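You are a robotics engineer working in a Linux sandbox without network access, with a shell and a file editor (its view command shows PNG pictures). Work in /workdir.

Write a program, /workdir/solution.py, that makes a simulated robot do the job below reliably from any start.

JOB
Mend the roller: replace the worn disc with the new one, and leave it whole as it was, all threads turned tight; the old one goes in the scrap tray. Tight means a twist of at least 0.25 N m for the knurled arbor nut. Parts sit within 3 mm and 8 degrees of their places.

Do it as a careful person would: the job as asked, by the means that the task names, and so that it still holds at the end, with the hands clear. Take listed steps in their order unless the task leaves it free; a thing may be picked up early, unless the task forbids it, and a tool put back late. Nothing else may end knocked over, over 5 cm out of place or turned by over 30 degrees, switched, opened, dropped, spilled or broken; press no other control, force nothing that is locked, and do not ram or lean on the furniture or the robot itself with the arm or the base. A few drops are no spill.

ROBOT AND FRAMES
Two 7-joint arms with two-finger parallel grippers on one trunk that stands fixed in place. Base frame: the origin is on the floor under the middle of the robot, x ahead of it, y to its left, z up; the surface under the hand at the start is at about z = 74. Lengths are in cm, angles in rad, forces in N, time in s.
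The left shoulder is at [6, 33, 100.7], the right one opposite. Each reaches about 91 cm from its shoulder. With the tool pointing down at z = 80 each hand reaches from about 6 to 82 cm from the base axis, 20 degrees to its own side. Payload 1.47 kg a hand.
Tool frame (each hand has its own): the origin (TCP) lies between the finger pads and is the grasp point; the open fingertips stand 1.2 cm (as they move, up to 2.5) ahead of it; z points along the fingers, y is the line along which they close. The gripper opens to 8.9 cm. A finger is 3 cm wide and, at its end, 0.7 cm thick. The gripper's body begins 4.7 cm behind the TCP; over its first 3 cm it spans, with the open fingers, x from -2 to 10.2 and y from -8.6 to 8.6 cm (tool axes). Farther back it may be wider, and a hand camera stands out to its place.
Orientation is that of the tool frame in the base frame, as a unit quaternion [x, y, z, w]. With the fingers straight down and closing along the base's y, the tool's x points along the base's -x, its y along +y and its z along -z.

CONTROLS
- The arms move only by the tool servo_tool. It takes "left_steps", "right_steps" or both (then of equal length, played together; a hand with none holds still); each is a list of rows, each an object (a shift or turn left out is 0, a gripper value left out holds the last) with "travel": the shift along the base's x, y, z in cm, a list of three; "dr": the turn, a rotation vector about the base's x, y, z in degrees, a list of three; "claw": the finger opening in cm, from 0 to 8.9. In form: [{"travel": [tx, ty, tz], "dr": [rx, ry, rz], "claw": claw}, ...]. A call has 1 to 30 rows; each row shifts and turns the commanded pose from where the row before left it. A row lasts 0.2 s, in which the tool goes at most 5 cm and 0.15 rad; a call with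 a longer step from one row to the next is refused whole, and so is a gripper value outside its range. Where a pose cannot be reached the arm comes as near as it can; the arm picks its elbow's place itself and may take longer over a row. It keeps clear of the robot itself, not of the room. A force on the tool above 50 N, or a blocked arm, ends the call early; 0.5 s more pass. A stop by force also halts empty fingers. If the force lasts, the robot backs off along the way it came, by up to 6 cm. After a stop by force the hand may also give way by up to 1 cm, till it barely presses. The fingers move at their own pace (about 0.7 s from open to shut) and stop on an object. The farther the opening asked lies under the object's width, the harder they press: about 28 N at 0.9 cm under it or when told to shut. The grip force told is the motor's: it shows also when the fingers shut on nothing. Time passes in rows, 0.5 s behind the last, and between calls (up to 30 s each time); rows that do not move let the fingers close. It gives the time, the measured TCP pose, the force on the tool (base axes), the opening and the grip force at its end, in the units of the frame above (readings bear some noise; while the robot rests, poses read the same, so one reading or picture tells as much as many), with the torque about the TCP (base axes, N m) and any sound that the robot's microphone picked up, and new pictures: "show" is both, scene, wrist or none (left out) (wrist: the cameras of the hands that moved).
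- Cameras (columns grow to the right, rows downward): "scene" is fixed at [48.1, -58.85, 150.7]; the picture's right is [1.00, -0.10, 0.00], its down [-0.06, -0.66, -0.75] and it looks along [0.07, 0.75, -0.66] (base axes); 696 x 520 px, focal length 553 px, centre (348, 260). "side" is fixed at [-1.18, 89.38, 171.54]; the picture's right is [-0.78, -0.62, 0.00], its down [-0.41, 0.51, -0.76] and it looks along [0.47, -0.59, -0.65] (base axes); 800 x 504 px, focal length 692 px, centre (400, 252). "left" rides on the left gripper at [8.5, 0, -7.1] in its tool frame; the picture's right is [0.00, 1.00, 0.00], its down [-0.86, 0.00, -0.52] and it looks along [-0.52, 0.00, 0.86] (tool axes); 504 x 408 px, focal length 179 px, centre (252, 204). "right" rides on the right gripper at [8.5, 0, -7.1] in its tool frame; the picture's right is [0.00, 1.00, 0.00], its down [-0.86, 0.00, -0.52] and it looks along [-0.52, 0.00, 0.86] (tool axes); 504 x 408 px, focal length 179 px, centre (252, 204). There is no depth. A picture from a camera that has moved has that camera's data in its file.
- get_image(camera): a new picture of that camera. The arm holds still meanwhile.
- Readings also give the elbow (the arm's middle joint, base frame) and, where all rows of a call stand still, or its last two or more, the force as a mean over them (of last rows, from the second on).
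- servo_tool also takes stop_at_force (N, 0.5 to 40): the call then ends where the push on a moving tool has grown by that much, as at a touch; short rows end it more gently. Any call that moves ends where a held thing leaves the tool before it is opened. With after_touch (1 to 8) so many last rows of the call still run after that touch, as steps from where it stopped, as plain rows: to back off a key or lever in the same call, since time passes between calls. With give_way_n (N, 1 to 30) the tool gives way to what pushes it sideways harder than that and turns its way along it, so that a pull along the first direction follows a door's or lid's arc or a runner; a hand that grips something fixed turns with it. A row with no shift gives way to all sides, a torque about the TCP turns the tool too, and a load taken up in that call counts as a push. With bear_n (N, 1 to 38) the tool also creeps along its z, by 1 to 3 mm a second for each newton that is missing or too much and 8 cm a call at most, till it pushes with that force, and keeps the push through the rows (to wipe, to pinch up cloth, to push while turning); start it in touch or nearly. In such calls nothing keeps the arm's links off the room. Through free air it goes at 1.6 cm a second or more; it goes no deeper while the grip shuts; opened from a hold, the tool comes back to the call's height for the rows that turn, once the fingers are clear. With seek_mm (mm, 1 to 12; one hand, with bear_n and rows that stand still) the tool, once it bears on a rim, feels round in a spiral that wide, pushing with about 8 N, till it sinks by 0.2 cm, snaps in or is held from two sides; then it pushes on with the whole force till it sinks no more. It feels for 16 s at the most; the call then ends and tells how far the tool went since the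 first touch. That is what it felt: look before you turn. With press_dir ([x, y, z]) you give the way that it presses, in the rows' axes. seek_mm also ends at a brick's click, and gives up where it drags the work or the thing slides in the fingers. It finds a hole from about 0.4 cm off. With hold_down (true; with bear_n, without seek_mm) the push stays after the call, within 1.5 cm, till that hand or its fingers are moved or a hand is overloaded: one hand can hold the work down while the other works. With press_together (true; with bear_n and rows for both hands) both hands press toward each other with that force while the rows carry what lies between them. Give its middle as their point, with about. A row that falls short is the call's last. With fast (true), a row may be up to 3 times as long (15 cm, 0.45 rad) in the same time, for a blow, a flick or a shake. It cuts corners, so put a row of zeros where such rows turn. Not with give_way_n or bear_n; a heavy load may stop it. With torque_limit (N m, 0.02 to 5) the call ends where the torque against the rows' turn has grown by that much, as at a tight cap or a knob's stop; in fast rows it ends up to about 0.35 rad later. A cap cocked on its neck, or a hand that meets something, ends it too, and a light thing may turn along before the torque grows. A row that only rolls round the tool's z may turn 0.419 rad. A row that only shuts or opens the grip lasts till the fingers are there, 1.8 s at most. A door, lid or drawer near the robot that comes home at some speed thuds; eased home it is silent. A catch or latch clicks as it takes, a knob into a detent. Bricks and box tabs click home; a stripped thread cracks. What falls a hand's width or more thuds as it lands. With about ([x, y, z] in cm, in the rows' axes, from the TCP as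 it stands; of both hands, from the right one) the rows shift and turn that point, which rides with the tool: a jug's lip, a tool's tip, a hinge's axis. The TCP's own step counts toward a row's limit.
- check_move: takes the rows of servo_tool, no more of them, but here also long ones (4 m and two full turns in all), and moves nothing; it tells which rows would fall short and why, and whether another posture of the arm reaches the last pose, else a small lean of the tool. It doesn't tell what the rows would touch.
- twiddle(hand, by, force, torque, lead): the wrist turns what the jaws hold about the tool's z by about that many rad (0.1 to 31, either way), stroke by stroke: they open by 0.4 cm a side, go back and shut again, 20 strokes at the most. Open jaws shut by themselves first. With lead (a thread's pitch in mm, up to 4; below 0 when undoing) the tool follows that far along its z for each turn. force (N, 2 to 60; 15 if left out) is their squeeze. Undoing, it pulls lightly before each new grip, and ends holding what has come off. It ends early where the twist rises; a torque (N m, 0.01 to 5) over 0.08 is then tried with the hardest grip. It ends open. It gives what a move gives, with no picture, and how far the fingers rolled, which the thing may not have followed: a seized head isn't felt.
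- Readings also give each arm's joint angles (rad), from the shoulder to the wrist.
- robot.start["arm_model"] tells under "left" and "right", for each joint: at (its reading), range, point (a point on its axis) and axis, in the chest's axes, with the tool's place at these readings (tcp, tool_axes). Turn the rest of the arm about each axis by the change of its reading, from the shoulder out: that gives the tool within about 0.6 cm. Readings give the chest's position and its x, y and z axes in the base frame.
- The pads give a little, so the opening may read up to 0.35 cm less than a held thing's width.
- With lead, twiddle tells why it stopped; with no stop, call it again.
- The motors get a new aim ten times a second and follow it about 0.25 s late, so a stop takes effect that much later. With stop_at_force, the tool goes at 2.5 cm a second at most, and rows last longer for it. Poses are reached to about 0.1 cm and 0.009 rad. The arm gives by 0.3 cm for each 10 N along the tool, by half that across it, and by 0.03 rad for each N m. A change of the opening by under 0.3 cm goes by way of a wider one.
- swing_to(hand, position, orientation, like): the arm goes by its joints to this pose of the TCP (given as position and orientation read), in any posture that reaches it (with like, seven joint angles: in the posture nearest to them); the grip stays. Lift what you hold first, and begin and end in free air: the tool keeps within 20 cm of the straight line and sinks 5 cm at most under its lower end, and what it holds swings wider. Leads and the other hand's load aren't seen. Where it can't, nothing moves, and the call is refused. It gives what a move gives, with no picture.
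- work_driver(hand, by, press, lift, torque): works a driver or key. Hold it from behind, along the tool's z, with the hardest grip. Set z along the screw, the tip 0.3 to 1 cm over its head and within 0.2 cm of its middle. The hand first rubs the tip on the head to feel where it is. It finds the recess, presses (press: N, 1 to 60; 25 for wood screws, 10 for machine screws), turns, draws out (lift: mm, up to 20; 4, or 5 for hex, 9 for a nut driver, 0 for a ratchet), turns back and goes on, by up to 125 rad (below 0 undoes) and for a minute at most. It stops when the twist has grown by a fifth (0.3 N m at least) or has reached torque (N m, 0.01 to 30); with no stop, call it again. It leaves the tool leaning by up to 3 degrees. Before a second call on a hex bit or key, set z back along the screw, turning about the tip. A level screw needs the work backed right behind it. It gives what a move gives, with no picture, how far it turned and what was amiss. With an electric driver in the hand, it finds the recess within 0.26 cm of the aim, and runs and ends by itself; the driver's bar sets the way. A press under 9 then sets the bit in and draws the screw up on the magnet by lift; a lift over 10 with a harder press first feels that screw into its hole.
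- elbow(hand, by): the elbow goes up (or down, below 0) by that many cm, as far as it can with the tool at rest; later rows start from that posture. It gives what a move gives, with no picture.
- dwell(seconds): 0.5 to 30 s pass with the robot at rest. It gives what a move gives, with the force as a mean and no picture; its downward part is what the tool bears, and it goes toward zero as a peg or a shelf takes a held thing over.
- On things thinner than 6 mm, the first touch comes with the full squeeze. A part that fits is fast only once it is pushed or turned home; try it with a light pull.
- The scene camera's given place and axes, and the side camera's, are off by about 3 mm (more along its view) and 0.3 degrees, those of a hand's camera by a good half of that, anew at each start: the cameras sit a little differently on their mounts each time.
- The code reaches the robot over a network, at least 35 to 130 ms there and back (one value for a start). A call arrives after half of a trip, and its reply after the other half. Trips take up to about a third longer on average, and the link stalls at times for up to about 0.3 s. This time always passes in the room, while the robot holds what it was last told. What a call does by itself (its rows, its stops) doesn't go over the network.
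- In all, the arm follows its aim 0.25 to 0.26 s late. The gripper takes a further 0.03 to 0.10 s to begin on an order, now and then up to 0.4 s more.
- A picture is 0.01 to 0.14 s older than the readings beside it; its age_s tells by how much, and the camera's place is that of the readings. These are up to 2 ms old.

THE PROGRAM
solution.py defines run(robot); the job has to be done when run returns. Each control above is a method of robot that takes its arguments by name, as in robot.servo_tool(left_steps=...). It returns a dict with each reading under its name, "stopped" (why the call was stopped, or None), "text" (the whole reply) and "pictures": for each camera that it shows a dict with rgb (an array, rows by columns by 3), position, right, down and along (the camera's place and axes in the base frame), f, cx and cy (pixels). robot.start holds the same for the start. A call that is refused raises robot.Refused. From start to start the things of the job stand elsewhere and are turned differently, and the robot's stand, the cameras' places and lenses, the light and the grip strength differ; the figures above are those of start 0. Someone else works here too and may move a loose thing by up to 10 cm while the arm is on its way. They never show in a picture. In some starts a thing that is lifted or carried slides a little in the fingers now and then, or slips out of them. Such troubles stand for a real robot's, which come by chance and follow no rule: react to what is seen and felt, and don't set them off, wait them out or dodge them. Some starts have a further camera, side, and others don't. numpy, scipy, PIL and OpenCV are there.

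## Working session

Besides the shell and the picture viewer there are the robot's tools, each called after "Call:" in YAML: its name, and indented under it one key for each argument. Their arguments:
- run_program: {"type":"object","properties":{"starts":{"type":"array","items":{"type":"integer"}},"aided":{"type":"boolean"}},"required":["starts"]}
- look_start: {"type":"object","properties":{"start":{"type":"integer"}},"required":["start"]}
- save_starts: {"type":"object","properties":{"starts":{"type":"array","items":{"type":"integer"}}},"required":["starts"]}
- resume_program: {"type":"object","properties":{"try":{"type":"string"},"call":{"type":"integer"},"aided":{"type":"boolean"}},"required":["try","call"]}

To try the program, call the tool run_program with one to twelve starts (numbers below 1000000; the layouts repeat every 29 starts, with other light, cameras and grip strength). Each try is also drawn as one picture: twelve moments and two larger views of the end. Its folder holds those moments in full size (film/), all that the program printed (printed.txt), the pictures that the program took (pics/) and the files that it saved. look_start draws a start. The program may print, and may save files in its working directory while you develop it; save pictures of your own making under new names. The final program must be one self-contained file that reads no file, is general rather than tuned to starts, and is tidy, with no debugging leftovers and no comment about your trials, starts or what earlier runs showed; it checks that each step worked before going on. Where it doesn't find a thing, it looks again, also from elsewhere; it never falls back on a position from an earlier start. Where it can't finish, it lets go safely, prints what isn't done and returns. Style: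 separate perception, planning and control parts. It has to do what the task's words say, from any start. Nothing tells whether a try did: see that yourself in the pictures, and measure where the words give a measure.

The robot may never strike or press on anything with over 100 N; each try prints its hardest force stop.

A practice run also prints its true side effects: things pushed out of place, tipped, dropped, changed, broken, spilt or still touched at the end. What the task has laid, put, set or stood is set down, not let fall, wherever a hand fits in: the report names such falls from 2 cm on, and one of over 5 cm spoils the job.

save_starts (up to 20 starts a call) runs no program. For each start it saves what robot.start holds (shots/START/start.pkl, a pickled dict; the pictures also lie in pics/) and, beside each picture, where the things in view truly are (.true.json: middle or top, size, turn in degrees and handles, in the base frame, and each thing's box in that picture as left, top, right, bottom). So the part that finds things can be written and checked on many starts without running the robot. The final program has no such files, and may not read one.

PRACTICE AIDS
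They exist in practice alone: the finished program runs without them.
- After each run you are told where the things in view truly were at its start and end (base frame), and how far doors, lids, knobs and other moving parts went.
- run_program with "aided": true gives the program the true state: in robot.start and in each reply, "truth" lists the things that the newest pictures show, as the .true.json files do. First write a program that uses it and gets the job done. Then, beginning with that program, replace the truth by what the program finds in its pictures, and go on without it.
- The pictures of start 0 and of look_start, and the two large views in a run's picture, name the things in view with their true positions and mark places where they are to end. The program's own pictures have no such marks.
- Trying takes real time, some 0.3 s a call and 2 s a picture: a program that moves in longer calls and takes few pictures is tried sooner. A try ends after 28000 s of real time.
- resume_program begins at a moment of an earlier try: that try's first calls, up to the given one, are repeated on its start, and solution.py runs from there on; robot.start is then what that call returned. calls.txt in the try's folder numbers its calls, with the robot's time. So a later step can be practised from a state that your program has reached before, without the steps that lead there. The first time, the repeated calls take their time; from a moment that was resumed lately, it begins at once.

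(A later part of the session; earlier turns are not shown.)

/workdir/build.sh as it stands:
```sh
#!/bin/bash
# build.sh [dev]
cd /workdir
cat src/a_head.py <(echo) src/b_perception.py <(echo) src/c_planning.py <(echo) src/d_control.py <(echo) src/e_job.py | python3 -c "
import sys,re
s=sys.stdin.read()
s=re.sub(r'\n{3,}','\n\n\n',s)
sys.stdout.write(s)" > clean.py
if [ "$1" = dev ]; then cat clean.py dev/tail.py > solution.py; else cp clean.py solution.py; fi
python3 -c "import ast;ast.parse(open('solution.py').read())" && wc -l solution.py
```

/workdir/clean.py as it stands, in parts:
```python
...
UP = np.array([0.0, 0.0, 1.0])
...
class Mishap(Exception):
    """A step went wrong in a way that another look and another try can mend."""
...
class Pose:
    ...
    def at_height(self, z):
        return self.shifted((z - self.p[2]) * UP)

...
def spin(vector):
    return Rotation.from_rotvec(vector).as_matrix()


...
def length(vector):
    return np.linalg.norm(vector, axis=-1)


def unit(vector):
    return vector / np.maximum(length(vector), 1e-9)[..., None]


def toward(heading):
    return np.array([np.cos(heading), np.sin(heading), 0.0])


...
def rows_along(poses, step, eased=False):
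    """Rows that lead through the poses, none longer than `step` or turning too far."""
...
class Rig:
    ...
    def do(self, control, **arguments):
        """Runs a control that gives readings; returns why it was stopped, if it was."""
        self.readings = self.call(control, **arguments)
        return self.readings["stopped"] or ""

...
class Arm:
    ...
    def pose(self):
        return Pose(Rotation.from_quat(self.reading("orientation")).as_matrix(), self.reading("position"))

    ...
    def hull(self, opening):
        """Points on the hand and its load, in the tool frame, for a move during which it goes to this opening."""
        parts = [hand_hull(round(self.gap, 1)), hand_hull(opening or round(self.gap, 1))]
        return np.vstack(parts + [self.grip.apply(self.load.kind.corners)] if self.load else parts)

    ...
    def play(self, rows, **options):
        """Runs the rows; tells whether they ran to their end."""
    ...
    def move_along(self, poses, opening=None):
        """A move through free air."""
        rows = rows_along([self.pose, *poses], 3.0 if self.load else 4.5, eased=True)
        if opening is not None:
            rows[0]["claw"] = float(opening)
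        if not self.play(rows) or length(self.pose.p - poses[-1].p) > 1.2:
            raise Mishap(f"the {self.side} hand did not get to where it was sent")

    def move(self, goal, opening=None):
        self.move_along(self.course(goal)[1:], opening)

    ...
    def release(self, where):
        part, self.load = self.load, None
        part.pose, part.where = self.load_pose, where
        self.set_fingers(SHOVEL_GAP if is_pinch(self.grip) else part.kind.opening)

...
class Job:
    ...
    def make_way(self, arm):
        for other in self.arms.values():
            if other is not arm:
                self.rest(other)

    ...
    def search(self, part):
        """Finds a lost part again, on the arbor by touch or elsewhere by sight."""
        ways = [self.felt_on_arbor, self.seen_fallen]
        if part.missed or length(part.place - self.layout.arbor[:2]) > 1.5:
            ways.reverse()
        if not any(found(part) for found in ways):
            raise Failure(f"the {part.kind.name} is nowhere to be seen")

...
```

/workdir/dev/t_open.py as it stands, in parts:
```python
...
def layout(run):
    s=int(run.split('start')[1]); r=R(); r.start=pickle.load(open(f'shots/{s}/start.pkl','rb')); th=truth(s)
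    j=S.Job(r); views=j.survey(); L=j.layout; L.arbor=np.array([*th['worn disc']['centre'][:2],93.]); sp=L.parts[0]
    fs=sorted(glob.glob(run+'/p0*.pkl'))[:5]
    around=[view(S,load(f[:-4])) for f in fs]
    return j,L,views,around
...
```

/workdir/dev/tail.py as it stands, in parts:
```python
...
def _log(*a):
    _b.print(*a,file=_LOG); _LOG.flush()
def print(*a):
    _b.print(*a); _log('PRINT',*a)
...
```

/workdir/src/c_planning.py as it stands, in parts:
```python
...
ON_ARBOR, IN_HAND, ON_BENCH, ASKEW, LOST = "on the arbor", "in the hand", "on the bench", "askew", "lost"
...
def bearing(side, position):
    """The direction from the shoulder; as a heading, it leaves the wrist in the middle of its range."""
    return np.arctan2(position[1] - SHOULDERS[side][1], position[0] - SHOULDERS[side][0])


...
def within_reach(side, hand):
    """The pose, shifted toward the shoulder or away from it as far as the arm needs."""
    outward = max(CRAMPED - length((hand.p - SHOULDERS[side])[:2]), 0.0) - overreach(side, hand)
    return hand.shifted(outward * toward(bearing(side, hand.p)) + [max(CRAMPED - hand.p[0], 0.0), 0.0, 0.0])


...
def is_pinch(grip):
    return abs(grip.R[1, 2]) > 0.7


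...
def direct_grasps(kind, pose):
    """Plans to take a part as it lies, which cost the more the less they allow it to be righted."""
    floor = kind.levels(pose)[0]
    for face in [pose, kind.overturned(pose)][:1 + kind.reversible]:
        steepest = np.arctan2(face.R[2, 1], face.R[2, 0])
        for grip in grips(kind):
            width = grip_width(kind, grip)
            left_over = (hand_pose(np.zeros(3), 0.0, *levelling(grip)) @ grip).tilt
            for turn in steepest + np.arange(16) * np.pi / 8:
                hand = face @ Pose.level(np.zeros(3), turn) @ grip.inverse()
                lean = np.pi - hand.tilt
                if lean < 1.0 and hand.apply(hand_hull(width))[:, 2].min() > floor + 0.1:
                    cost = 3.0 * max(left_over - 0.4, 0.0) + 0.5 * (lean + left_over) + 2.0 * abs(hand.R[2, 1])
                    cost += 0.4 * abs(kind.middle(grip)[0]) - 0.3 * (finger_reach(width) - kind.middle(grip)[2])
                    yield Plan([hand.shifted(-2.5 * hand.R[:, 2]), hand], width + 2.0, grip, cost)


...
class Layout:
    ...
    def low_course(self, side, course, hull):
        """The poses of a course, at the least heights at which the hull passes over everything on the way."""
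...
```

```bash
cd /workdir && sed -i 's/cost += 0.4 \* abs(kind.middle(grip)\[0\])/cost += 0.6 * abs(kind.middle(grip)[0])/' src/c_planning.py && cat > exp/inject.py <<'EOF'

# ---- practice only: drop parts on purpose
_INJ={'n':0,'rng':None,'done':{}}
_travel=Job.travel
def _drop_travel(self,arm,goal,opening=None):
    if _INJ['rng'] is None: _INJ['rng']=np.random.default_rng(int(abs(self.layout.arbor[0]*1000))+SEED)
    rng=_INJ['rng']; part=arm.load
    if part and length((goal.p-arm.pose.p)[:2])>10 and _INJ['n']<MAXDROPS and _INJ['done'].get(id(part),0)<2 and rng.random()<PDROP[part.kind.name] and not is_pinch(arm.grip):
        _INJ['n']+=1; _INJ['done'][id(part)]=_INJ['done'].get(id(part),0)+1
        self.make_way(arm)
        course=self.layout.low_course(arm.side,arm.course(goal),arm.hull(opening))
        if course[0].p[2]>arm.pose.p[2]+0.3: arm.move(course[0])
        ks=[k for k in range(1,15) if length((course[k].p-self.layout.arbor)[:2])>1.5]
        k=int(rng.choice(ks)); far=length((course[k].p-self.layout.arbor)[:2])
        w=2*part.kind.radius+1.6
        if rng.random()<PTILT and far>8:
            tilt=rng.uniform(0.5,1.0); arm.move_along(course[1:k+1])
            arm.move(within_reach(arm.side,arm.pose.at_height(max(arm.pose.p[2],self.layout.bench+rng.uniform(14,22)))))
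            keep=arm.pose; away=unit((keep.p-self.layout.arbor)*[1,1,0]); back=-toward(bearing(arm.side,keep.p))
            axis=np.cross(UP,unit(back+0.5*toward(rng.uniform(0,6.28))))
            arm.play(rows_along([keep,Pose(spin(tilt*axis)@keep.R,keep.p)],3.0))
            arm.release(LOST); _log('   ## DROP',part.kind.name,'far %.1f z %.0f tilt %.0f'%(far,keep.p[2],np.degrees(tilt)))
            arm.play(rows_along([arm.pose,keep],3.0))
        else:
            rows=rows_along([arm.pose,*course[1:]],3.0,eased=True); at=arm.pose.p+np.cumsum([r['travel'] for r in rows],0)
            i=int(np.argmin(length(at-course[k].p))); rows[max(i-1,0)]['claw']=w
            self.rig.do('servo_tool',**{arm.side+'_steps':rows[:min(i+2,30)]})
            arm.release(LOST); _log('   ## DROP',part.kind.name,'far %.1f z %.0f moving'%(far,course[k].p[2]))
        raise Mishap(f'the {part.kind.name} was dropped on purpose')
    return _travel(self,arm,goal,opening)
Job.travel=_drop_travel
SEED,MAXDROPS,PTILT=0,5,0.5
PDROP={'nut':0.6,'flange':0.3,'spacer':0.3,'disc':0.6,'worn disc':0.4}
EOF
cat > dev/sum.py <<'EOF'
import sys,glob,re
for d in sorted(glob.glob('runs/%s_start*'%sys.argv[1]),key=lambda d:int(d.split('start')[1])):
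    if len(sys.argv)>2 and d.split('start')[1] not in sys.argv[2:]: continue
    print('==',d)
    for i,l in enumerate(open(d+'/log.txt')):
        l=l.rstrip().replace('np.float64','')
        if re.search(r'## |PRINT|^     (found|grip|seen)|EXC|Traceback|Error|real s',l): print(i+1,l[:200])
EOF
./build.sh && cat clean.py dev/tail.py exp/inject.py > solution.py
```

```text
1902 solution.py
```

Call:
run_program:
  starts: [0,2,3,4,5,7,9,14,16,17]
  aided: true

```text
start 0: the program ran to its end; ended at 1316 s after 462 calls; force stops 0; side effects: br worn was dropped, not set down; picture: runs/020_start0/film.png
truly, at the start (base frame, cm): disc middle [61.5, 13.0, 79.3], turned -90.0 degrees; disc middle [61.5, 13.0, 82.5], turned -90.0 degrees; disc middle [50.7, 36.3, 75.1], turned 177.0 degrees; disc middle [61.5, 13.0, 88.9], turned -90.0 degrees; roller flange middle [61.5, 13.0, 90.5], turned -90.0 degrees; knurled arbor nut middle [61.5, 13.0, 92.0], turned -90.0 degrees; worn disc middle [61.5, 13.0, 85.7], turned -90.0 degrees; scrap top [57.7, -12.0, 74.4], turned -86.0 degrees; scrap tray middle [57.7, -12.0, 75.7], turned -86.0 degrees
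truly, at the end (base frame, cm): disc middle [61.5, 13.0, 79.3], turned -90.0 degrees; disc middle [61.5, 13.0, 82.5], turned -90.0 degrees; spacer middle [61.5, 13.0, 84.1], turned -90.0 degrees; disc middle [50.7, 36.4, 75.1], turned 177.0 degrees; spacer middle [42.6, 0.0, 74.5], turned -124.0 degrees; disc middle [60.6, 29.0, 75.1], turned -74.0 degrees; roller flange middle [45.6, 9.4, 74.5], turned -101.0 degrees; knurled arbor nut middle [44.6, 21.5, 75.0], turned -113.0 degrees; worn disc middle [61.6, 0.8, 75.1], turned 75.0 degrees; scrap top [57.8, -12.6, 74.4], turned -87.0 degrees
Trying again: the nut was dropped on purpose.
Trying again: the worn disc was dropped on purpose.
Trying again: the fingers did not close on the worn disc.
Trying again: the left hand met something on its way.
Trying again: the left hand met something on its way.
Trying again: the left hand met something on its way.
Trying again: the fingers did not close on the worn disc.
Trying again: the left hand met something on its way.
Trying again: the left hand met something on its way.
Trying again: the fingers did not close on the worn disc.
Trying again: the left hand met something on its way.
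Stopped: the step 'scrap' failed again and again. Not done: the worn disc is not in the tray; the new disc is not fitted; the roller is not whole and tight.

start 2: the program ran to its end; ended at 1731 s after 745 calls; force stops 0; side effects: br worn was dropped, not set down; br nut was dropped, not set down; br disc was dropped, not set down; picture: runs/020_start2/film.png
truly, at the start (base frame, cm): disc middle [61.5, 13.0, 79.3], turned -90.0 degrees; disc middle [61.5, 13.0, 82.5], turned -90.0 degrees; disc middle [62.3, 31.9, 75.1], turned -65.0 degrees; disc middle [61.5, 13.0, 88.9], turned -90.0 degrees; roller flange middle [61.5, 13.0, 90.5], turned -90.0 degrees; knurled arbor nut middle [61.5, 13.0, 92.0], turned -90.0 degrees; worn disc middle [61.5, 13.0, 85.7], turned -90.0 degrees; scrap top [61.5, -5.3, 74.4], turned -85.0 degrees; scrap tray middle [61.5, -5.3, 75.7], turned -85.0 degrees
truly, at the end (base frame, cm): disc middle [61.5, 13.0, 79.3], turned -90.0 degrees; disc middle [61.5, 13.0, 82.5], turned -90.0 degrees; disc middle [61.5, 13.0, 85.7], turned -32.0 degrees; disc middle [61.5, 13.0, 88.9], turned -89.0 degrees; roller flange middle [61.5, 13.0, 90.5], turned -89.0 degrees; knurled arbor nut middle [61.5, 13.0, 91.9], turned 55.0 degrees; worn disc middle [63.9, -10.1, 75.5], turned 91.0 degrees; scrap top [61.9, -7.5, 74.4], turned -88.0 degrees
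Trying again: the nut was dropped on purpose.
Trying again: the worn disc was dropped on purpose.
Trying again: the disc was dropped on purpose.
Trying again: the disc was dropped on purpose.
Trying again: the spacer does not go onto the arbor.
Trying again: the spacer does not go onto the arbor.
Trying again: the spacer does not go onto the arbor.
Trying again: the spacer was dropped on purpose.
Trying again: the left hand met something on its way down.
Trying again: the spacer does not go onto the arbor.
The roller is mended and tight, and the worn disc is in the tray.

start 3: the program ran to its end; ended at 1853 s after 703 calls; force stops 0; side effects: br nut is still touched; picture: runs/020_start3/film.png
truly, at the start (base frame, cm): disc middle [51.5, -27.0, 79.3], turned -90.0 degrees; disc middle [51.5, -27.0, 82.5], turned -90.0 degrees; disc middle [57.4, -7.4, 75.1], turned -25.0 degrees; disc middle [51.5, -27.0, 88.9], turned -90.0 degrees; roller flange middle [51.5, -27.0, 90.5], turned -90.0 degrees; knurled arbor nut middle [51.5, -27.0, 92.0], turned -90.0 degrees; worn disc middle [51.5, -27.0, 85.7], turned -90.0 degrees; scrap top [66.9, -44.5, 74.4], turned -90.0 degrees
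truly, at the end (base frame, cm): disc middle [51.5, -27.0, 79.3], turned -90.0 degrees; disc middle [51.5, -27.0, 82.5], turned -90.0 degrees; disc middle [57.4, -7.4, 75.1], turned -25.0 degrees; disc middle [51.5, -27.0, 88.9], turned -90.0 degrees; roller flange middle [51.5, -27.0, 90.5], turned -90.0 degrees; knurled arbor nut middle [17.8, -30.5, 74.7], turned 60.0 degrees; worn disc middle [51.5, -27.0, 85.7], turned -90.0 degrees; scrap top [66.9, -44.5, 74.4], turned -90.0 degrees
Trying again: the nut was dropped on purpose.
Trying again: the fingers did not close on the nut.
Trying again: the fingers did not close on the nut.
Trying again: the fingers did not close on the nut.
Trying again: the fingers did not close on the nut.
Trying again: the fingers did not close on the nut.
Trying again: the right hand did not get to where it was sent.
Trying again: the right hand did not get to where it was sent.
Trying again: the right hand did not get to where it was sent.
Trying again: the right hand did not get to where it was sent.
Stopped: the step 'set aside' failed again and again. Not done: the worn disc is not in the tray; the new disc is not fitted; the roller is not whole and tight.
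Trying again: the right hand did not get to where it was sent.
Trying again: the right hand did not get to where it was sent.
Trying again: the right hand did not get to where it was sent.

start 4: the program ran to its end; ended at 1170 s after 434 calls; force stops 0; side effects: br worn was dropped, not set down; picture: runs/020_start4/film.png
truly, at the start (base frame, cm): disc middle [51.5, 23.0, 79.3], turned -90.0 degrees; disc middle [51.5, 23.0, 82.5], turned -90.0 degrees; disc middle [47.4, 41.9, 75.1], turned 147.0 degrees; disc middle [51.5, 23.0, 88.9], turned -90.0 degrees; roller flange middle [51.5, 23.0, 90.5], turned -90.0 degrees; knurled arbor nut middle [51.5, 23.0, 92.0], turned -90.0 degrees; worn disc middle [51.5, 23.0, 85.7], turned -90.0 degrees; scrap top [46.0, 0.2, 74.4], turned -116.0 degrees; scrap tray middle [46.0, 0.2, 75.7], turned -116.0 degrees
truly, at the end (base frame, cm): disc middle [51.5, 23.0, 79.3], turned -90.0 degrees; disc middle [51.5, 23.0, 82.5], turned -90.0 degrees; disc middle [51.5, 23.0, 85.7], turned -150.0 degrees; disc middle [51.5, 23.0, 88.9], turned -90.0 degrees; roller flange middle [51.5, 23.0, 90.5], turned -90.0 degrees; knurled arbor nut middle [51.5, 23.0, 92.0], turned 12.0 degrees; worn disc middle [46.5, -0.1, 75.5], turned -86.0 degrees; scrap top [46.0, 0.2, 74.4], turned -116.0 degrees
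Trying again: the disc was dropped on purpose.
Trying again: the worn disc was dropped on purpose.
Trying again: the disc was dropped on purpose.
Trying again: the disc was dropped on purpose.
Trying again: the spacer was dropped on purpose.
The roller is mended and tight, and the worn disc is in the tray.

start 5: the program ran to its end; ended at 1928 s after 630 calls; force stops 0; side effects: none; picture: runs/020_start5/film.png
truly, at the start (base frame, cm): disc middle [61.5, 13.0, 79.3], turned -90.0 degrees; disc middle [61.5, 13.0, 82.5], turned -90.0 degrees; disc middle [41.8, 27.0, 75.1], turned -106.0 degrees; disc middle [61.5, 13.0, 88.9], turned -90.0 degrees; roller flange middle [61.5, 13.0, 90.5], turned -90.0 degrees; knurled arbor nut middle [61.5, 13.0, 92.0], turned -90.0 degrees; worn disc middle [61.5, 13.0, 85.7], turned -90.0 degrees; scrap top [62.5, -12.0, 74.4], turned -62.0 degrees
truly, at the end (base frame, cm): disc middle [61.5, 13.0, 79.3], turned -90.0 degrees; disc middle [61.5, 13.0, 82.5], turned -90.0 degrees; spacer middle [61.5, 13.0, 84.1], turned -90.0 degrees; disc middle [51.1, 11.6, 75.1], turned -59.0 degrees; spacer middle [41.6, 3.0, 74.5], turned -50.0 degrees; disc middle [60.1, 28.9, 75.1], turned -74.0 degrees; roller flange middle [45.7, 9.3, 74.5], turned -111.0 degrees; knurled arbor nut middle [49.6, 0.1, 75.0], turned -104.0 degrees; worn disc middle [61.7, -11.3, 75.5], turned -97.0 degrees; scrap top [62.5, -12.0, 74.4], turned -62.0 degrees
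Trying again: the nut was dropped on purpose.
Trying again: the disc was dropped on purpose.
Trying again: the fingers did not close on the disc.
Trying again: the fingers did not close on the disc.
Trying again: the fingers did not close on the disc.
Trying again: the fingers did not close on the disc.
Trying again: the fingers did not close on the disc.
Trying again: the fingers did not close on the disc.
Trying again: the fingers did not close on the disc.
Trying again: the fingers did not close on the disc.
Trying again: the fingers did not close on the disc.
Stopped: the step 'put on' failed again and again. Not done: the new disc is not fitted; the roller is not whole and tight.

start 7: the program ran to its end; ended at 1238 s after 426 calls; force stops 0; side effects: br disc is still touched; br nut was dropped, not set down; br flange was dropped, not set down; br disc was dropped, not set down; picture: runs/020_start7/film.png
truly, at the start (base frame, cm): disc middle [56.5, 8.0, 79.3], turned -90.0 degrees; disc middle [56.5, 8.0, 82.5], turned -90.0 degrees; disc middle [58.4, 25.6, 75.1], turned 153.0 degrees; disc middle [56.5, 8.0, 88.9], turned -90.0 degrees; roller flange middle [56.5, 8.0, 90.5], turned -90.0 degrees; knurled arbor nut middle [56.5, 8.0, 92.0], turned -90.0 degrees; worn disc middle [56.5, 8.0, 85.7], turned -90.0 degrees; scrap top [73.3, -10.0, 74.4], turned -98.0 degrees
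truly, at the end (base frame, cm): disc middle [56.5, 8.0, 79.3], turned -90.0 degrees; disc middle [56.5, 8.0, 82.5], turned -90.0 degrees; disc middle [58.4, 25.6, 75.1], turned 153.0 degrees; spacer middle [56.5, 8.0, 87.3], turned -90.0 degrees; disc middle [19.4, 18.0, 73.9], turned -178.0 degrees; roller flange middle [42.6, 5.7, 74.5], turned -109.0 degrees; knurled arbor nut middle [54.0, -8.4, 75.0], turned 19.0 degrees; worn disc middle [56.5, 8.0, 85.7], turned -90.0 degrees; scrap top [73.3, -10.0, 74.4], turned -98.0 degrees
Trying again: the nut was dropped on purpose.
Trying again: the flange was dropped on purpose.
Trying again: the disc was dropped on purpose.
Trying again: the left hand met something on its way.
Trying again: the left hand met something on its way.
Trying again: the left hand met something on its way.
Trying again: the fingers did not close on the disc.
Trying again: the fingers did not close on the disc.
Trying again: the left hand met something on its way.
Trying again: the left hand met something on its way.
Trying again: the left hand met something on its way.
Trying again: the left hand met something on its way.
Stopped: the step 'set aside' failed again and again. Not done: the worn disc is not in the tray; the new disc is not fitted; the roller is not whole and tight.

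start 9: the program ran to its end; ended at 652 s after 280 calls; force stops 0; side effects: none; picture: runs/020_start9/film.png
truly, at the start (base frame, cm): disc middle [51.5, -17.0, 79.3], turned -90.0 degrees; disc middle [51.5, -17.0, 82.5], turned -90.0 degrees; disc middle [42.3, -0.7, 75.1], turned -116.0 degrees; disc middle [51.5, -17.0, 88.9], turned -90.0 degrees; roller flange middle [51.5, -17.0, 90.5], turned -90.0 degrees; knurled arbor nut middle [51.5, -17.0, 92.0], turned -90.0 degrees; worn disc middle [51.5, -17.0, 85.7], turned -90.0 degrees; scrap top [42.1, -38.7, 74.4], turned -89.0 degrees; scrap tray middle [42.1, -38.7, 75.7], turned -89.0 degrees
truly, at the end (base frame, cm): disc middle [51.5, -17.0, 79.3], turned -90.0 degrees; disc middle [51.5, -17.0, 82.5], turned -90.0 degrees; disc middle [42.3, -0.7, 75.1], turned -116.0 degrees; disc middle [51.5, -17.0, 88.9], turned -90.0 degrees; roller flange middle [51.5, -17.0, 90.5], turned -90.0 degrees; knurled arbor nut middle [51.5, -17.0, 93.0], turned -8.0 degrees; worn disc middle [51.5, -17.0, 85.7], turned -90.0 degrees; scrap top [42.1, -38.7, 74.4], turned -89.0 degrees; scrap tray middle [42.1, -38.7, 75.7], turned -89.0 degrees
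Trying again: the nut was dropped on purpose.
Trying again: the fingers did not close on the nut.
Trying again: the right hand met something on its way down.
Trying again: the right hand met something on its way down.
Trying again: the right hand met something on its way down.
Trying again: the right hand met something on its way down.
Trying again: the right hand met something on its way down.
Trying again: the right hand met something on its way down.
Trying again: the right hand met something on its way down.
Trying again: the right hand met something on its way down.
Stopped: the step 'set aside' failed again and again. Not done: the worn disc is not in the tray; the new disc is not fitted; the roller is not whole and tight.

start 14: the program ran to its end; ended at 1948 s after 750 calls; force stops 0; side effects: none; picture: runs/020_start14/film.png
truly, at the start (base frame, cm): disc middle [51.5, -27.0, 79.3], turned -90.0 degrees; disc middle [51.5, -27.0, 82.5], turned -90.0 degrees; disc middle [51.2, -1.8, 75.1], turned -178.0 degrees; disc middle [51.5, -27.0, 88.9], turned -90.0 degrees; roller flange middle [51.5, -27.0, 90.5], turned -90.0 degrees; knurled arbor nut middle [51.5, -27.0, 92.0], turned -90.0 degrees; worn disc middle [51.5, -27.0, 85.7], turned -90.0 degrees; scrap top [47.6, -47.6, 74.4], turned -110.0 degrees; scrap tray middle [47.6, -47.6, 75.7], turned -110.0 degrees
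truly, at the end (base frame, cm): disc middle [51.5, -27.0, 79.3], turned -90.0 degrees; disc middle [51.5, -27.0, 82.5], turned -90.0 degrees; disc middle [51.2, -1.8, 75.1], turned -178.0 degrees; disc middle [51.5, -27.0, 88.9], turned -90.0 degrees; roller flange middle [51.5, -27.0, 90.5], turned -90.0 degrees; knurled arbor nut middle [51.5, -27.0, 93.0], turned -26.0 degrees; worn disc middle [51.5, -27.0, 85.7], turned -90.0 degrees; scrap top [47.6, -47.6, 74.4], turned -110.0 degrees; scrap tray middle [47.6, -47.6, 75.7], turned -110.0 degrees
Trying again: the nut was dropped on purpose.
Trying again: the fingers did not close on the nut.
Trying again: the fingers did not close on the nut.
Trying again: the fingers did not close on the nut.
Trying again: the fingers did not close on the nut.
Trying again: the fingers did not close on the nut.
Trying again: the fingers did not close on the nut.
Trying again: the fingers did not close on the nut.
Trying again: the fingers did not close on the nut.
Trying again: the fingers did not close on the nut.
Stopped: the step 'set aside' failed again and again. Not done: the worn disc is not in the tray; the new disc is not fitted; the roller is not whole and tight.

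start 16: the program ran to its end; ended at 1426 s after 460 calls; force stops 0; side effects: none; picture: runs/020_start16/film.png
truly, at the start (base frame, cm): disc middle [66.5, 8.0, 79.3], turned -90.0 degrees; disc middle [66.5, 8.0, 82.5], turned -90.0 degrees; disc middle [69.2, 25.9, 75.1], turned 38.0 degrees; disc middle [66.5, 8.0, 88.9], turned -90.0 degrees; roller flange middle [66.5, 8.0, 90.5], turned -90.0 degrees; knurled arbor nut middle [66.5, 8.0, 92.0], turned -90.0 degrees; worn disc middle [66.5, 8.0, 85.7], turned -90.0 degrees; scrap top [72.5, -15.8, 74.4], turned -126.0 degrees
truly, at the end (base frame, cm): disc middle [66.5, 8.0, 79.3], turned -90.0 degrees; disc middle [66.5, 8.0, 82.5], turned -90.0 degrees; spacer middle [66.5, 8.0, 84.1], turned -90.0 degrees; disc middle [67.7, 20.8, 75.1], turned -11.0 degrees; spacer middle [49.5, 13.9, 74.5], turned -151.0 degrees; disc middle [56.7, -7.7, 75.1], turned -106.0 degrees; roller flange middle [53.8, 21.8, 74.5], turned -78.0 degrees; knurled arbor nut middle [50.7, 5.4, 75.0], turned 47.0 degrees; worn disc middle [72.6, -15.6, 75.5], turned 120.0 degrees; scrap top [72.5, -15.8, 74.4], turned -126.0 degrees
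Trying again: the worn disc has been moved.
Trying again: the disc was dropped on purpose.
Trying again: the fingers did not close on the disc.
Trying again: the fingers did not close on the disc.
Trying again: the fingers did not close on the disc.
Trying again: the fingers did not close on the disc.
Trying again: the left hand met something on its way.
Trying again: the left hand met something on its way.
Trying again: the fingers did not close on the disc.
Trying again: the fingers did not close on the disc.
Trying again: the left hand met something on its way.
Stopped: the step 'put on' failed again and again. Not done: the new disc is not fitted; the roller is not whole and tight.

start 17: the program ran to its end; ended at 1176 s after 430 calls; force stops 0; side effects: br worn was dropped, not set down; picture: runs/020_start17/film.png
truly, at the start (base frame, cm): disc middle [51.5, 23.0, 79.3], turned -90.0 degrees; disc middle [51.5, 23.0, 82.5], turned -90.0 degrees; disc middle [61.4, 33.7, 75.1], turned -34.0 degrees; disc middle [51.5, 23.0, 88.9], turned -90.0 degrees; roller flange middle [51.5, 23.0, 90.5], turned -90.0 degrees; knurled arbor nut middle [51.5, 23.0, 92.0], turned -90.0 degrees; worn disc middle [51.5, 23.0, 85.7], turned -90.0 degrees; scrap top [61.5, 3.6, 74.4], turned -68.0 degrees
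truly, at the end (base frame, cm): disc middle [51.5, 23.0, 79.3], turned -90.0 degrees; disc middle [51.5, 23.0, 82.5], turned -90.0 degrees; spacer middle [51.5, 23.0, 84.1], turned -90.0 degrees; disc middle [59.6, 36.7, 75.1], turned -45.0 degrees; spacer middle [37.7, 32.5, 74.5], turned -66.0 degrees; disc middle [40.0, 7.6, 75.1], turned -97.0 degrees; roller flange middle [46.7, 39.0, 74.5], turned -73.0 degrees; knurled arbor nut middle [35.6, 22.0, 75.0], turned 34.0 degrees; worn disc middle [61.5, 3.9, 75.5], turned -38.0 degrees; scrap top [61.5, 3.6, 74.4], turned -68.0 degrees
Trying again: the disc was dropped on purpose.
Trying again: the worn disc was dropped on purpose.
Trying again: the worn disc slipped out of the fingers.
Trying again: the disc was dropped on purpose.
Trying again: the disc slipped out of the fingers.
Trying again: the disc was dropped on purpose.
Trying again: the left hand met something on its way.
Trying again: the left hand met something on its way.
Trying again: the fingers did not close on the disc.
Trying again: the left hand met something on its way down.
Trying again: the fingers did not close on the disc.
Trying again: the left hand met something on its way.
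Trying again: the left hand met something on its way.
Stopped: the step 'put on' failed again and again. Not done: the new disc is not fitted; the roller is not whole and tight.
```

```bash
cd /workdir && python3 dev/sum.py 020 0 4 5 16 | cut -c1-190
```

```text
== runs/020_start0
73    ## DROP nut far 3.4 z 98 moving
74 PRINT Trying again: the nut was dropped on purpose.
96      seen [([47.96, 29.76, 75.03], 0, (3.18)), ([47.96, 29.76, 75.03], 0, (3.17)), ([47.96, 29.76, 75.03], 0, (3.15))]  TRUE [48.0, 29.8, 75.0] tilt 0
97      found askew [47.96, 29.76, 74.96] 0  TRUE [48.0, 29.8, 75.0] tilt 0
109      grip [([1.1, 0.0, 1.98], [0.0, 0.0])]
213    ## DROP worn disc far 7.3 z 99 moving
214 PRINT Trying again: the worn disc was dropped on purpose.
235      seen [([57.01, 0.95, 75.24], 180, (4.05)), ([57.01, 0.95, 75.24], 180, (4.05)), ([57.01, 0.95, 75.24], 180, (4.05))]  TRUE [57.1, 0.9, 75.1] tilt 180
236      found askew [57.01, 0.95, 75.06] 180  TRUE [57.1, 0.9, 75.1] tilt 180
253 PRINT Trying again: the fingers did not close on the worn disc.
275      seen [([58.73, 0.89, 75.23], 179, (2.99)), ([58.73, 0.89, 75.23], 179, (2.99)), ([58.73, 0.89, 75.23], 179, (2.99))]  TRUE [58.8, 0.9, 75.1] tilt 180
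276      found askew [58.73, 0.89, 75.06] 180  TRUE [58.8, 0.9, 75.1] tilt 180
286 PRINT Trying again: the left hand met something on its way.
308      seen [([58.75, 0.86, 75.23], 179, (3.01)), ([58.75, 0.86, 75.23], 179, (3.01)), ([58.75, 0.86, 75.23], 179, (3.01))]  TRUE [58.8, 0.9, 75.1] tilt 180
309      found askew [58.75, 0.86, 75.06] 180  TRUE [58.8, 0.9, 75.1] tilt 180
320 PRINT Trying again: the left hand met something on its way.
339      seen [([61.53, -4.41, 77.22], 95, (1.54)), ([60.84, -4.47, 76.93], 95, (1.43)), ([60.32, -4.34, 79.94], 87, (1.19))]  TRUE [58.8, 0.9, 75.1] tilt 180
352      seen [([65.93, -11.03, 80.37], 93, (0.61)), ([65.87, -12.93, 81.51], 100, (0.23)), ([65.77, -11.85, 81.8], 100, (0.13))]  TRUE [58.8, 0.9, 75.1] tilt 180
364      seen [([65.86, -7.7, 78.22], 81, (1.07)), ([66.03, -8.5, 79.96], 97, (0.38)), ([65.73, -7.77, 81.68], 98, (0.17))]  TRUE [58.8, 0.9, 75.1] tilt 180
386      seen [([58.74, 0.89, 75.23], 179, (2.95)), ([58.74, 0.89, 75.23], 179, (2.95)), ([58.74, 0.89, 75.23], 179, (2.95))]  TRUE [58.8, 0.9, 75.1] tilt 180
387      found askew [58.74, 0.89, 75.06] 180  TRUE [58.8, 0.9, 75.1] tilt 180
397 PRINT Trying again: the left hand met something on its way.
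419      seen [([58.76, 0.89, 75.26], 180, (3.12)), ([58.76, 0.9, 75.26], 180, (3.1)), ([58.76, 0.9, 75.26], 180, (3.08))]  TRUE [58.8, 0.9, 75.1] tilt 180
420      found askew [58.76, 0.89, 75.06] 180  TRUE [58.8, 0.9, 75.1] tilt 180
436 PRINT Trying again: the fingers did not close on the worn disc.
454      seen [([54.7, -4.63, 76.28], 94, (1.61)), ([56.52, -4.54, 76.03], 95, (1.54)), ([57.63, -4.43, 76.45], 96, (1.34))]  TRUE [60.4, 0.7, 75.1] tilt 180
466      seen [([60.38, 0.63, 75.25], 180, (2.93)), ([59.71, -4.29, 76.39], 96, (1.11)), ([61.47, -4.23, 76.21], 98, (1.06))]  TRUE [60.4, 0.7, 75.1] tilt 180
467      found askew [60.38, 0.63, 75.06] 180  TRUE [60.4, 0.7, 75.1] tilt 180
477 PRINT Trying again: the left hand met something on its way.
496      seen [([59.63, -4.39, 75.61], 95, (1.88)), ([60.12, -4.36, 76.03], 95, (1.28)), ([61.29, -4.33, 75.66], 95, (1.26))]  TRUE [60.4, 0.7, 75.1] tilt 180
509      seen [([66.04, -7.84, 80.77], 90, (0.53)), ([65.99, -10.38, 82.04], 97, (0.5)), ([65.92, -7.05, 80.45], 92, (0.3))]  TRUE [60.4, 0.7, 75.1] tilt 180
533      seen [([60.35, 0.69, 75.23], 179, (3.0)), ([60.35, 0.69, 75.22], 179, (3.0)), ([60.35, 0.69, 75.23], 179, (2.98))]  TRUE [60.4, 0.7, 75.1] tilt 180
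534      found askew [60.35, 0.69, 75.06] 180  TRUE [60.4, 0.7, 75.1] tilt 180
544 PRINT Trying again: the left hand met something on its way.
567      seen [([60.36, 0.68, 75.21], 180, (3.02)), ([60.36, 0.68, 75.21], 180, (3.02)), ([60.36, 0.68, 75.21], 180, (3.02))]  TRUE [60.4, 0.7, 75.1] tilt 180
568      found askew [60.36, 0.68, 75.06] 180  TRUE [60.4, 0.7, 75.1] tilt 180
585 PRINT Trying again: the fingers did not close on the worn disc.
609      seen [([61.54, 0.74, 75.21], 180, (2.96)), ([61.54, 0.74, 75.21], 180, (2.96)), ([61.54, 0.74, 75.21], 180, (2.96))]  TRUE [61.6, 0.8, 75.1] tilt 180
610      found askew [61.54, 0.74, 75.06] 180  TRUE [61.6, 0.8, 75.1] tilt 180
620 PRINT Trying again: the left hand met something on its way.
621 PRINT Stopped: the step 'scrap' failed again and again. Not done: the worn disc is not in the tray; the new disc is not fitted; the roller is not whole and tight.
625 real s 1857
== runs/020_start4
119    ## DROP disc far 6.9 z 99 moving
120 PRINT Trying again: the disc was dropped on purpose.
137      seen [([37.92, 13.47, 75.05], 1, (4.4)), ([37.92, 13.47, 75.05], 1, (4.37)), ([37.92, 13.45, 75.07], 2, (4.36))]  TRUE [37.9, 13.5, 75.1] tilt 0
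138      found on the bench [37.92, 13.47, 75.05] 0  TRUE [37.9, 13.5, 75.1] tilt 0
189    ## DROP worn disc far 22.0 z 91 tilt 50
191 PRINT Trying again: the worn disc was dropped on purpose.
209      seen [([48.37, -0.51, 75.66], 0, (6.03)), ([48.37, -0.51, 75.66], 0, (6.02)), ([48.37, -0.51, 75.66], 0, (6.01))]  TRUE [48.4, -0.5, 75.5] tilt 0
210      found on the bench [48.37, -0.51, 75.45] 0  TRUE [48.4, -0.5, 75.5] tilt 0
278    ## DROP disc far 12.4 z 93 moving
279 PRINT Trying again: the disc was dropped on purpose.
297      seen [([48.08, 38.77, 75.09], 2, (6.09)), ([48.08, 38.77, 75.09], 2, (6.03)), ([48.08, 38.77, 75.09], 2, (6.03))]  TRUE [48.1, 38.8, 75.1] tilt 0
298      found on the bench [48.08, 38.77, 75.05] 0  TRUE [48.1, 38.8, 75.1] tilt 0
321    ## DROP disc far 4.6 z 99 moving
322 PRINT Trying again: the disc was dropped on purpose.
347      seen [([57.41, 46.52, 75.12], 1, (6.26)), ([57.42, 46.51, 75.13], 1, (6.24)), ([57.41, 46.51, 75.13], 1, (6.19))]  TRUE [57.4, 46.5, 75.1] tilt 0
348      found on the bench [57.41, 46.52, 75.05] 0  TRUE [57.4, 46.5, 75.1] tilt 0
411    ## DROP spacer far 16.2 z 91 moving
412 PRINT Trying again: the spacer was dropped on purpose.
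435      seen [([37.33, 36.47, 75.17], 18, (4.3)), ([37.33, 36.47, 75.17], 18, (4.29)), ([37.33, 36.47, 75.17], 18, (4.28))]  TRUE [37.3, 36.5, 75.1] tilt 18
436      found askew [37.33, 36.47, 75.04] 18  TRUE [37.3, 36.5, 75.1] tilt 18
448      grip [([-1.1, 0.0, 1.65], [23.0, 0.0])]
625 PRINT The roller is mended and tight, and the worn disc is in the tray.
626 real s 1703
== runs/020_start5
74    ## DROP nut far 8.1 z 97 moving
75 PRINT Trying again: the nut was dropped on purpose.
97      seen [([49.57, 0.08, 74.98], 0, (4.98)), ([49.58, 0.09, 74.98], 1, (4.98)), ([49.56, 0.08, 75.02], 1, (4.98))]  TRUE [49.6, 0.1, 75.0] tilt 0
98      found on the bench [49.57, 0.08, 74.95] 0  TRUE [49.6, 0.1, 75.0] tilt 0
239    ## DROP disc far 5.1 z 99 moving
240 PRINT Trying again: the disc was dropped on purpose.
258      seen [([43.52, 16.25, 74.76], 179, (2.55)), ([43.52, 16.25, 74.77], 179, (2.55)), ([43.52, 16.25, 74.76], 179, (2.55))]  TRUE [43.5, 16.2, 75.1] tilt 180
259      found askew [43.52, 16.25, 75.05] 180  TRUE [43.5, 16.2, 75.1] tilt 180
275 PRINT Trying again: the fingers did not close on the disc.
293      seen [([45.2, 15.44, 74.76], 180, (1.65)), ([45.2, 15.44, 74.76], 180, (1.65)), ([45.2, 15.44, 74.75], 180, (1.63))]  TRUE [45.2, 15.4, 75.1] tilt 180
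310      seen [([57.93, 28.8, 77.81], 123, (0.61)), ([57.61, 28.9, 76.6], 123, (0.58)), ([60.94, 26.54, 78.17], 117, (0.27))]  TRUE [60.1, 28.9, 75.1] tilt 0
311      found askew [45.2, 15.44, 75.05] 180  TRUE [45.2, 15.4, 75.1] tilt 180
326 PRINT Trying again: the fingers did not close on the disc.
345      seen [([46.9, 14.46, 74.76], 179, (1.54)), ([46.9, 14.46, 74.76], 179, (1.52)), ([46.9, 14.46, 74.76], 179, (1.52))]  TRUE [46.9, 14.5, 75.1] tilt 180
362      seen [([57.66, 29.12, 76.43], 126, (0.68)), ([57.9, 28.91, 77.48], 123, (0.46)), ([61.03, 26.51, 77.77], 119, (0.25))]  TRUE [60.1, 28.9, 75.1] tilt 0
383      seen [([59.41, 24.77, 76.83], 99, (0.15)), ([58.23, 26.26, 77.38], 94, (-0.08)), ([61.59, 26.05, 78.85], 123, (-0.15))]  TRUE [60.1, 28.9, 75.1] tilt 0
384      found askew [46.9, 14.46, 75.05] 180  TRUE [46.9, 14.5, 75.1] tilt 180
401 PRINT Trying again: the fingers did not close on the disc.
420      seen [([48.26, 13.66, 74.76], 179, (1.57)), ([48.26, 13.66, 74.76], 179, (1.55)), ([48.26, 13.66, 74.76], 179, (1.55))]  TRUE [48.3, 13.6, 75.1] tilt 180
432      found askew [48.26, 13.66, 75.05] 180  TRUE [48.3, 13.6, 75.1] tilt 180
447 PRINT Trying again: the fingers did not close on the disc.
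469      seen [([49.34, 12.39, 74.76], 180, (1.57)), ([49.34, 12.39, 74.76], 180, (1.57)), ([49.34, 12.39, 74.76], 180, (1.57))]  TRUE [49.4, 12.4, 75.1] tilt 180
496      seen [([61.68, 25.07, 78.06], 77, (0.01)), ([61.25, 26.26, 77.9], 125, (-0.01)), ([61.27, 24.81, 79.84], 85, (-0.11))]  TRUE [60.1, 28.9, 75.1] tilt 0
497      found askew [49.34, 12.39, 75.05] 180  TRUE [49.4, 12.4, 75.1] tilt 180
514 PRINT Trying again: the fingers did not close on the disc.
534      seen [([50.11, 10.93, 74.77], 180, (1.6)), ([50.11, 10.93, 74.77], 180, (1.6)), ([50.11, 10.93, 74.77], 180, (1.58))]  TRUE [50.1, 10.9, 75.1] tilt 180
541      found askew [50.11, 10.93, 75.05] 180  TRUE [50.1, 10.9, 75.1] tilt 180
557 PRINT Trying again: the fingers did not close on the disc.
584      seen [([50.66, 9.75, 74.76], 180, (1.65)), ([50.66, 9.75, 74.76], 180, (1.65)), ([50.66, 9.75, 74.76], 180, (1.63))]  TRUE [50.7, 9.7, 75.1] tilt 180
585      found askew [50.66, 9.75, 75.05] 180  TRUE [50.7, 9.7, 75.1] tilt 180
602 PRINT Trying again: the fingers did not close on the disc.
627      seen [([57.71, 28.26, 77.69], 119, (0.4)), ([58.53, 26.78, 77.1], 122, (0.04)), ([56.77, 28.65, 78.03], 85, (0.03))]  TRUE [60.1, 28.9, 75.1] tilt 0
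648      seen [([53.61, 10.22, 77.06], 121, (-0.13)), ([51.11, 11.59, 74.73], 180, (-0.36)), ([51.11, 11.59, 74.74], 180, (-0.38))]  TRUE [51.1, 11.6, 75.1] tilt 180
670      seen [([55.03, 11.15, 78.45], 87, (-0.04)), ([55.06, 10.86, 79.08], 93, (-0.1)), ([53.41, 7.61, 78.52], 95, (-0.32))]  TRUE [51.1, 11.6, 75.1] tilt 180
671      found askew [57.71, 28.26, 78.34] 119  TRUE [60.1, 28.9, 75.1] tilt 0
683 PRINT Trying again: the fingers did not close on the disc.
701      seen [([62.06, 30.3, 78.72], 117, (0.24)), ([64.06, 30.24, 75.65], 93, (0.14)), ([62.69, 30.31, 77.46], 64, (0.08))]  TRUE [60.1, 28.9, 75.1] tilt 0
718      seen [([54.86, 12.01, 79.06], 88, (0.25)), ([54.86, 11.08, 77.61], 94, (0.05)), ([55.86, 10.14, 74.21], 92, (0.02))]  TRUE [51.1, 11.6, 75.1] tilt 180
745      seen [([51.09, 11.61, 74.77], 180, (-0.34)), ([51.09, 11.61, 74.77], 180, (-0.36)), ([51.09, 11.61, 74.77], 180, (-0.36))]  TRUE [51.1, 11.6, 75.1] tilt 180
758      seen [([61.22, 31.03, 77.23], 126, (0.32)), ([62.44, 29.96, 77.79], 122, (0.1)), ([62.26, 30.49, 78.77], 117, (0.07))]  TRUE [60.1, 28.9, 75.1] tilt 0
779      seen [([61.21, 26.42, 77.48], 118, (0.12)), ([57.54, 29.53, 75.42], 117, (-0.33)), ([61.05, 26.49, 77.09], 55, (-0.37))]  TRUE [60.1, 28.9, 75.1] tilt 0
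807      seen [([60.16, 25.42, 77.19], 89, (0.21)), ([61.5, 26.56, 78.66], 117, (0.17)), ([63.04, 27.96, 78.81], 115, (0.09))]  TRUE [60.1, 28.9, 75.1] tilt 0
823      seen [([61.11, 31.3, 77.54], 116, (0.42)), ([58.17, 30.97, 76.08], 124, (0.36)), ([58.1, 30.92, 78.79], 92, (-0.16))]  TRUE [60.1, 28.9, 75.1] tilt 0
835      seen [([58.19, 30.73, 76.97], 89, (0.38)), ([57.29, 31.36, 76.86], 78, (0.12)), ([57.6, 30.33, 77.68], 86, (-0.01))]  TRUE [60.1, 28.9, 75.1] tilt 0
836      found askew [61.11, 31.3, 78.48] 116  TRUE [60.1, 28.9, 75.1] tilt 0
848 PRINT Trying again: the fingers did not close on the disc.
849 PRINT Stopped: the step 'put on' failed again and again. Not done: the new disc is not fitted; the roller is not whole and tight.
853 real s 2744
== runs/020_start16
188 PRINT Trying again: the worn disc has been moved.
259    ## DROP disc far 5.1 z 99 moving
260 PRINT Trying again: the disc was dropped on purpose.
278      seen [([62.94, 23.92, 74.55], 180, (2.03)), ([62.94, 23.91, 74.55], 180, (2.01)), ([62.57, 23.81, 74.45], 163, (1.49))]  TRUE [63.0, 23.9, 75.1] tilt 180
284      found askew [62.94, 23.92, 75.03] 180  TRUE [63.0, 23.9, 75.1] tilt 180
299 PRINT Trying again: the fingers did not close on the disc.
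317      seen [([64.07, 22.58, 74.54], 179, (3.01)), ([64.07, 22.58, 74.54], 179, (3.01)), ([64.07, 22.58, 74.54], 179, (3.01))]  TRUE [64.1, 22.6, 75.1] tilt 180
318      found askew [64.07, 22.58, 75.03] 180  TRUE [64.1, 22.6, 75.1] tilt 180
333 PRINT Trying again: the fingers did not close on the disc.
359      seen [([65.09, 21.33, 74.59], 179, (3.38)), ([65.09, 21.33, 74.59], 179, (3.36)), ([65.09, 21.33, 74.59], 179, (3.34))]  TRUE [65.1, 21.3, 75.1] tilt 180
360      found askew [65.09, 21.33, 75.03] 180  TRUE [65.1, 21.3, 75.1] tilt 180
376 PRINT Trying again: the fingers did not close on the disc.
407      seen [([65.89, 20.78, 74.6], 179, (2.92)), ([65.89, 20.78, 74.59], 179, (2.92)), ([65.88, 21.02, 74.47], 180, (2.36))]  TRUE [66.0, 20.8, 75.1] tilt 180
408      found askew [65.89, 20.78, 75.03] 180  TRUE [66.0, 20.8, 75.1] tilt 180
423 PRINT Trying again: the fingers did not close on the disc.
449      seen [([66.59, 22.09, 74.62], 179, (1.94)), ([66.59, 22.09, 74.62], 179, (1.94)), ([66.59, 22.09, 74.62], 179, (1.92))]  TRUE [66.7, 22.1, 75.1] tilt 180
450      found askew [66.59, 22.09, 75.03] 180  TRUE [66.7, 22.1, 75.1] tilt 180
459 PRINT Trying again: the left hand met something on its way.
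485      seen [([66.6, 22.11, 74.65], 179, (1.78)), ([66.6, 22.11, 74.65], 179, (1.78)), ([66.6, 22.11, 74.65], 179, (1.76))]  TRUE [66.7, 22.1, 75.1] tilt 180
486      found askew [66.6, 22.11, 75.03] 180  TRUE [66.7, 22.1, 75.1] tilt 180
496 PRINT Trying again: the left hand met something on its way.
522      seen [([66.59, 22.09, 74.59], 180, (1.97)), ([66.59, 22.09, 74.6], 180, (1.97)), ([66.59, 22.09, 74.59], 180, (1.97))]  TRUE [66.7, 22.1, 75.1] tilt 180
523      found askew [66.59, 22.09, 75.03] 180  TRUE [66.7, 22.1, 75.1] tilt 180
538 PRINT Trying again: the fingers did not close on the disc.
566      seen [([69.3, 22.83, 76.91], 114, (1.26)), ([67.63, 20.97, 74.51], 180, (1.18)), ([67.64, 20.97, 74.52], 180, (1.18))]  TRUE [67.7, 20.8, 75.1] tilt 180
572      found askew [69.3, 22.83, 78.5] 114  TRUE [67.7, 20.8, 75.1] tilt 180
583 PRINT Trying again: the fingers did not close on the disc.
606      seen [([68.95, 18.37, 78.75], 120, (0.35)), ([68.39, 18.11, 80.62], 115, (0.21)), ([67.81, 16.17, 78.82], 88, (0.2))]  TRUE [67.7, 20.8, 75.1] tilt 180
626      seen [([67.64, 21.0, 74.44], 180, (1.38)), ([67.64, 21.0, 74.44], 180, (1.37)), ([67.64, 21.0, 74.44], 180, (1.37))]  TRUE [67.7, 20.8, 75.1] tilt 180
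632      found askew [67.64, 21.0, 75.03] 180  TRUE [67.7, 20.8, 75.1] tilt 180
641 PRINT Trying again: the left hand met something on its way.
642 PRINT Stopped: the step 'put on' failed again and again. Not done: the new disc is not fitted; the roller is not whole and tight.
646 real s 2090
```

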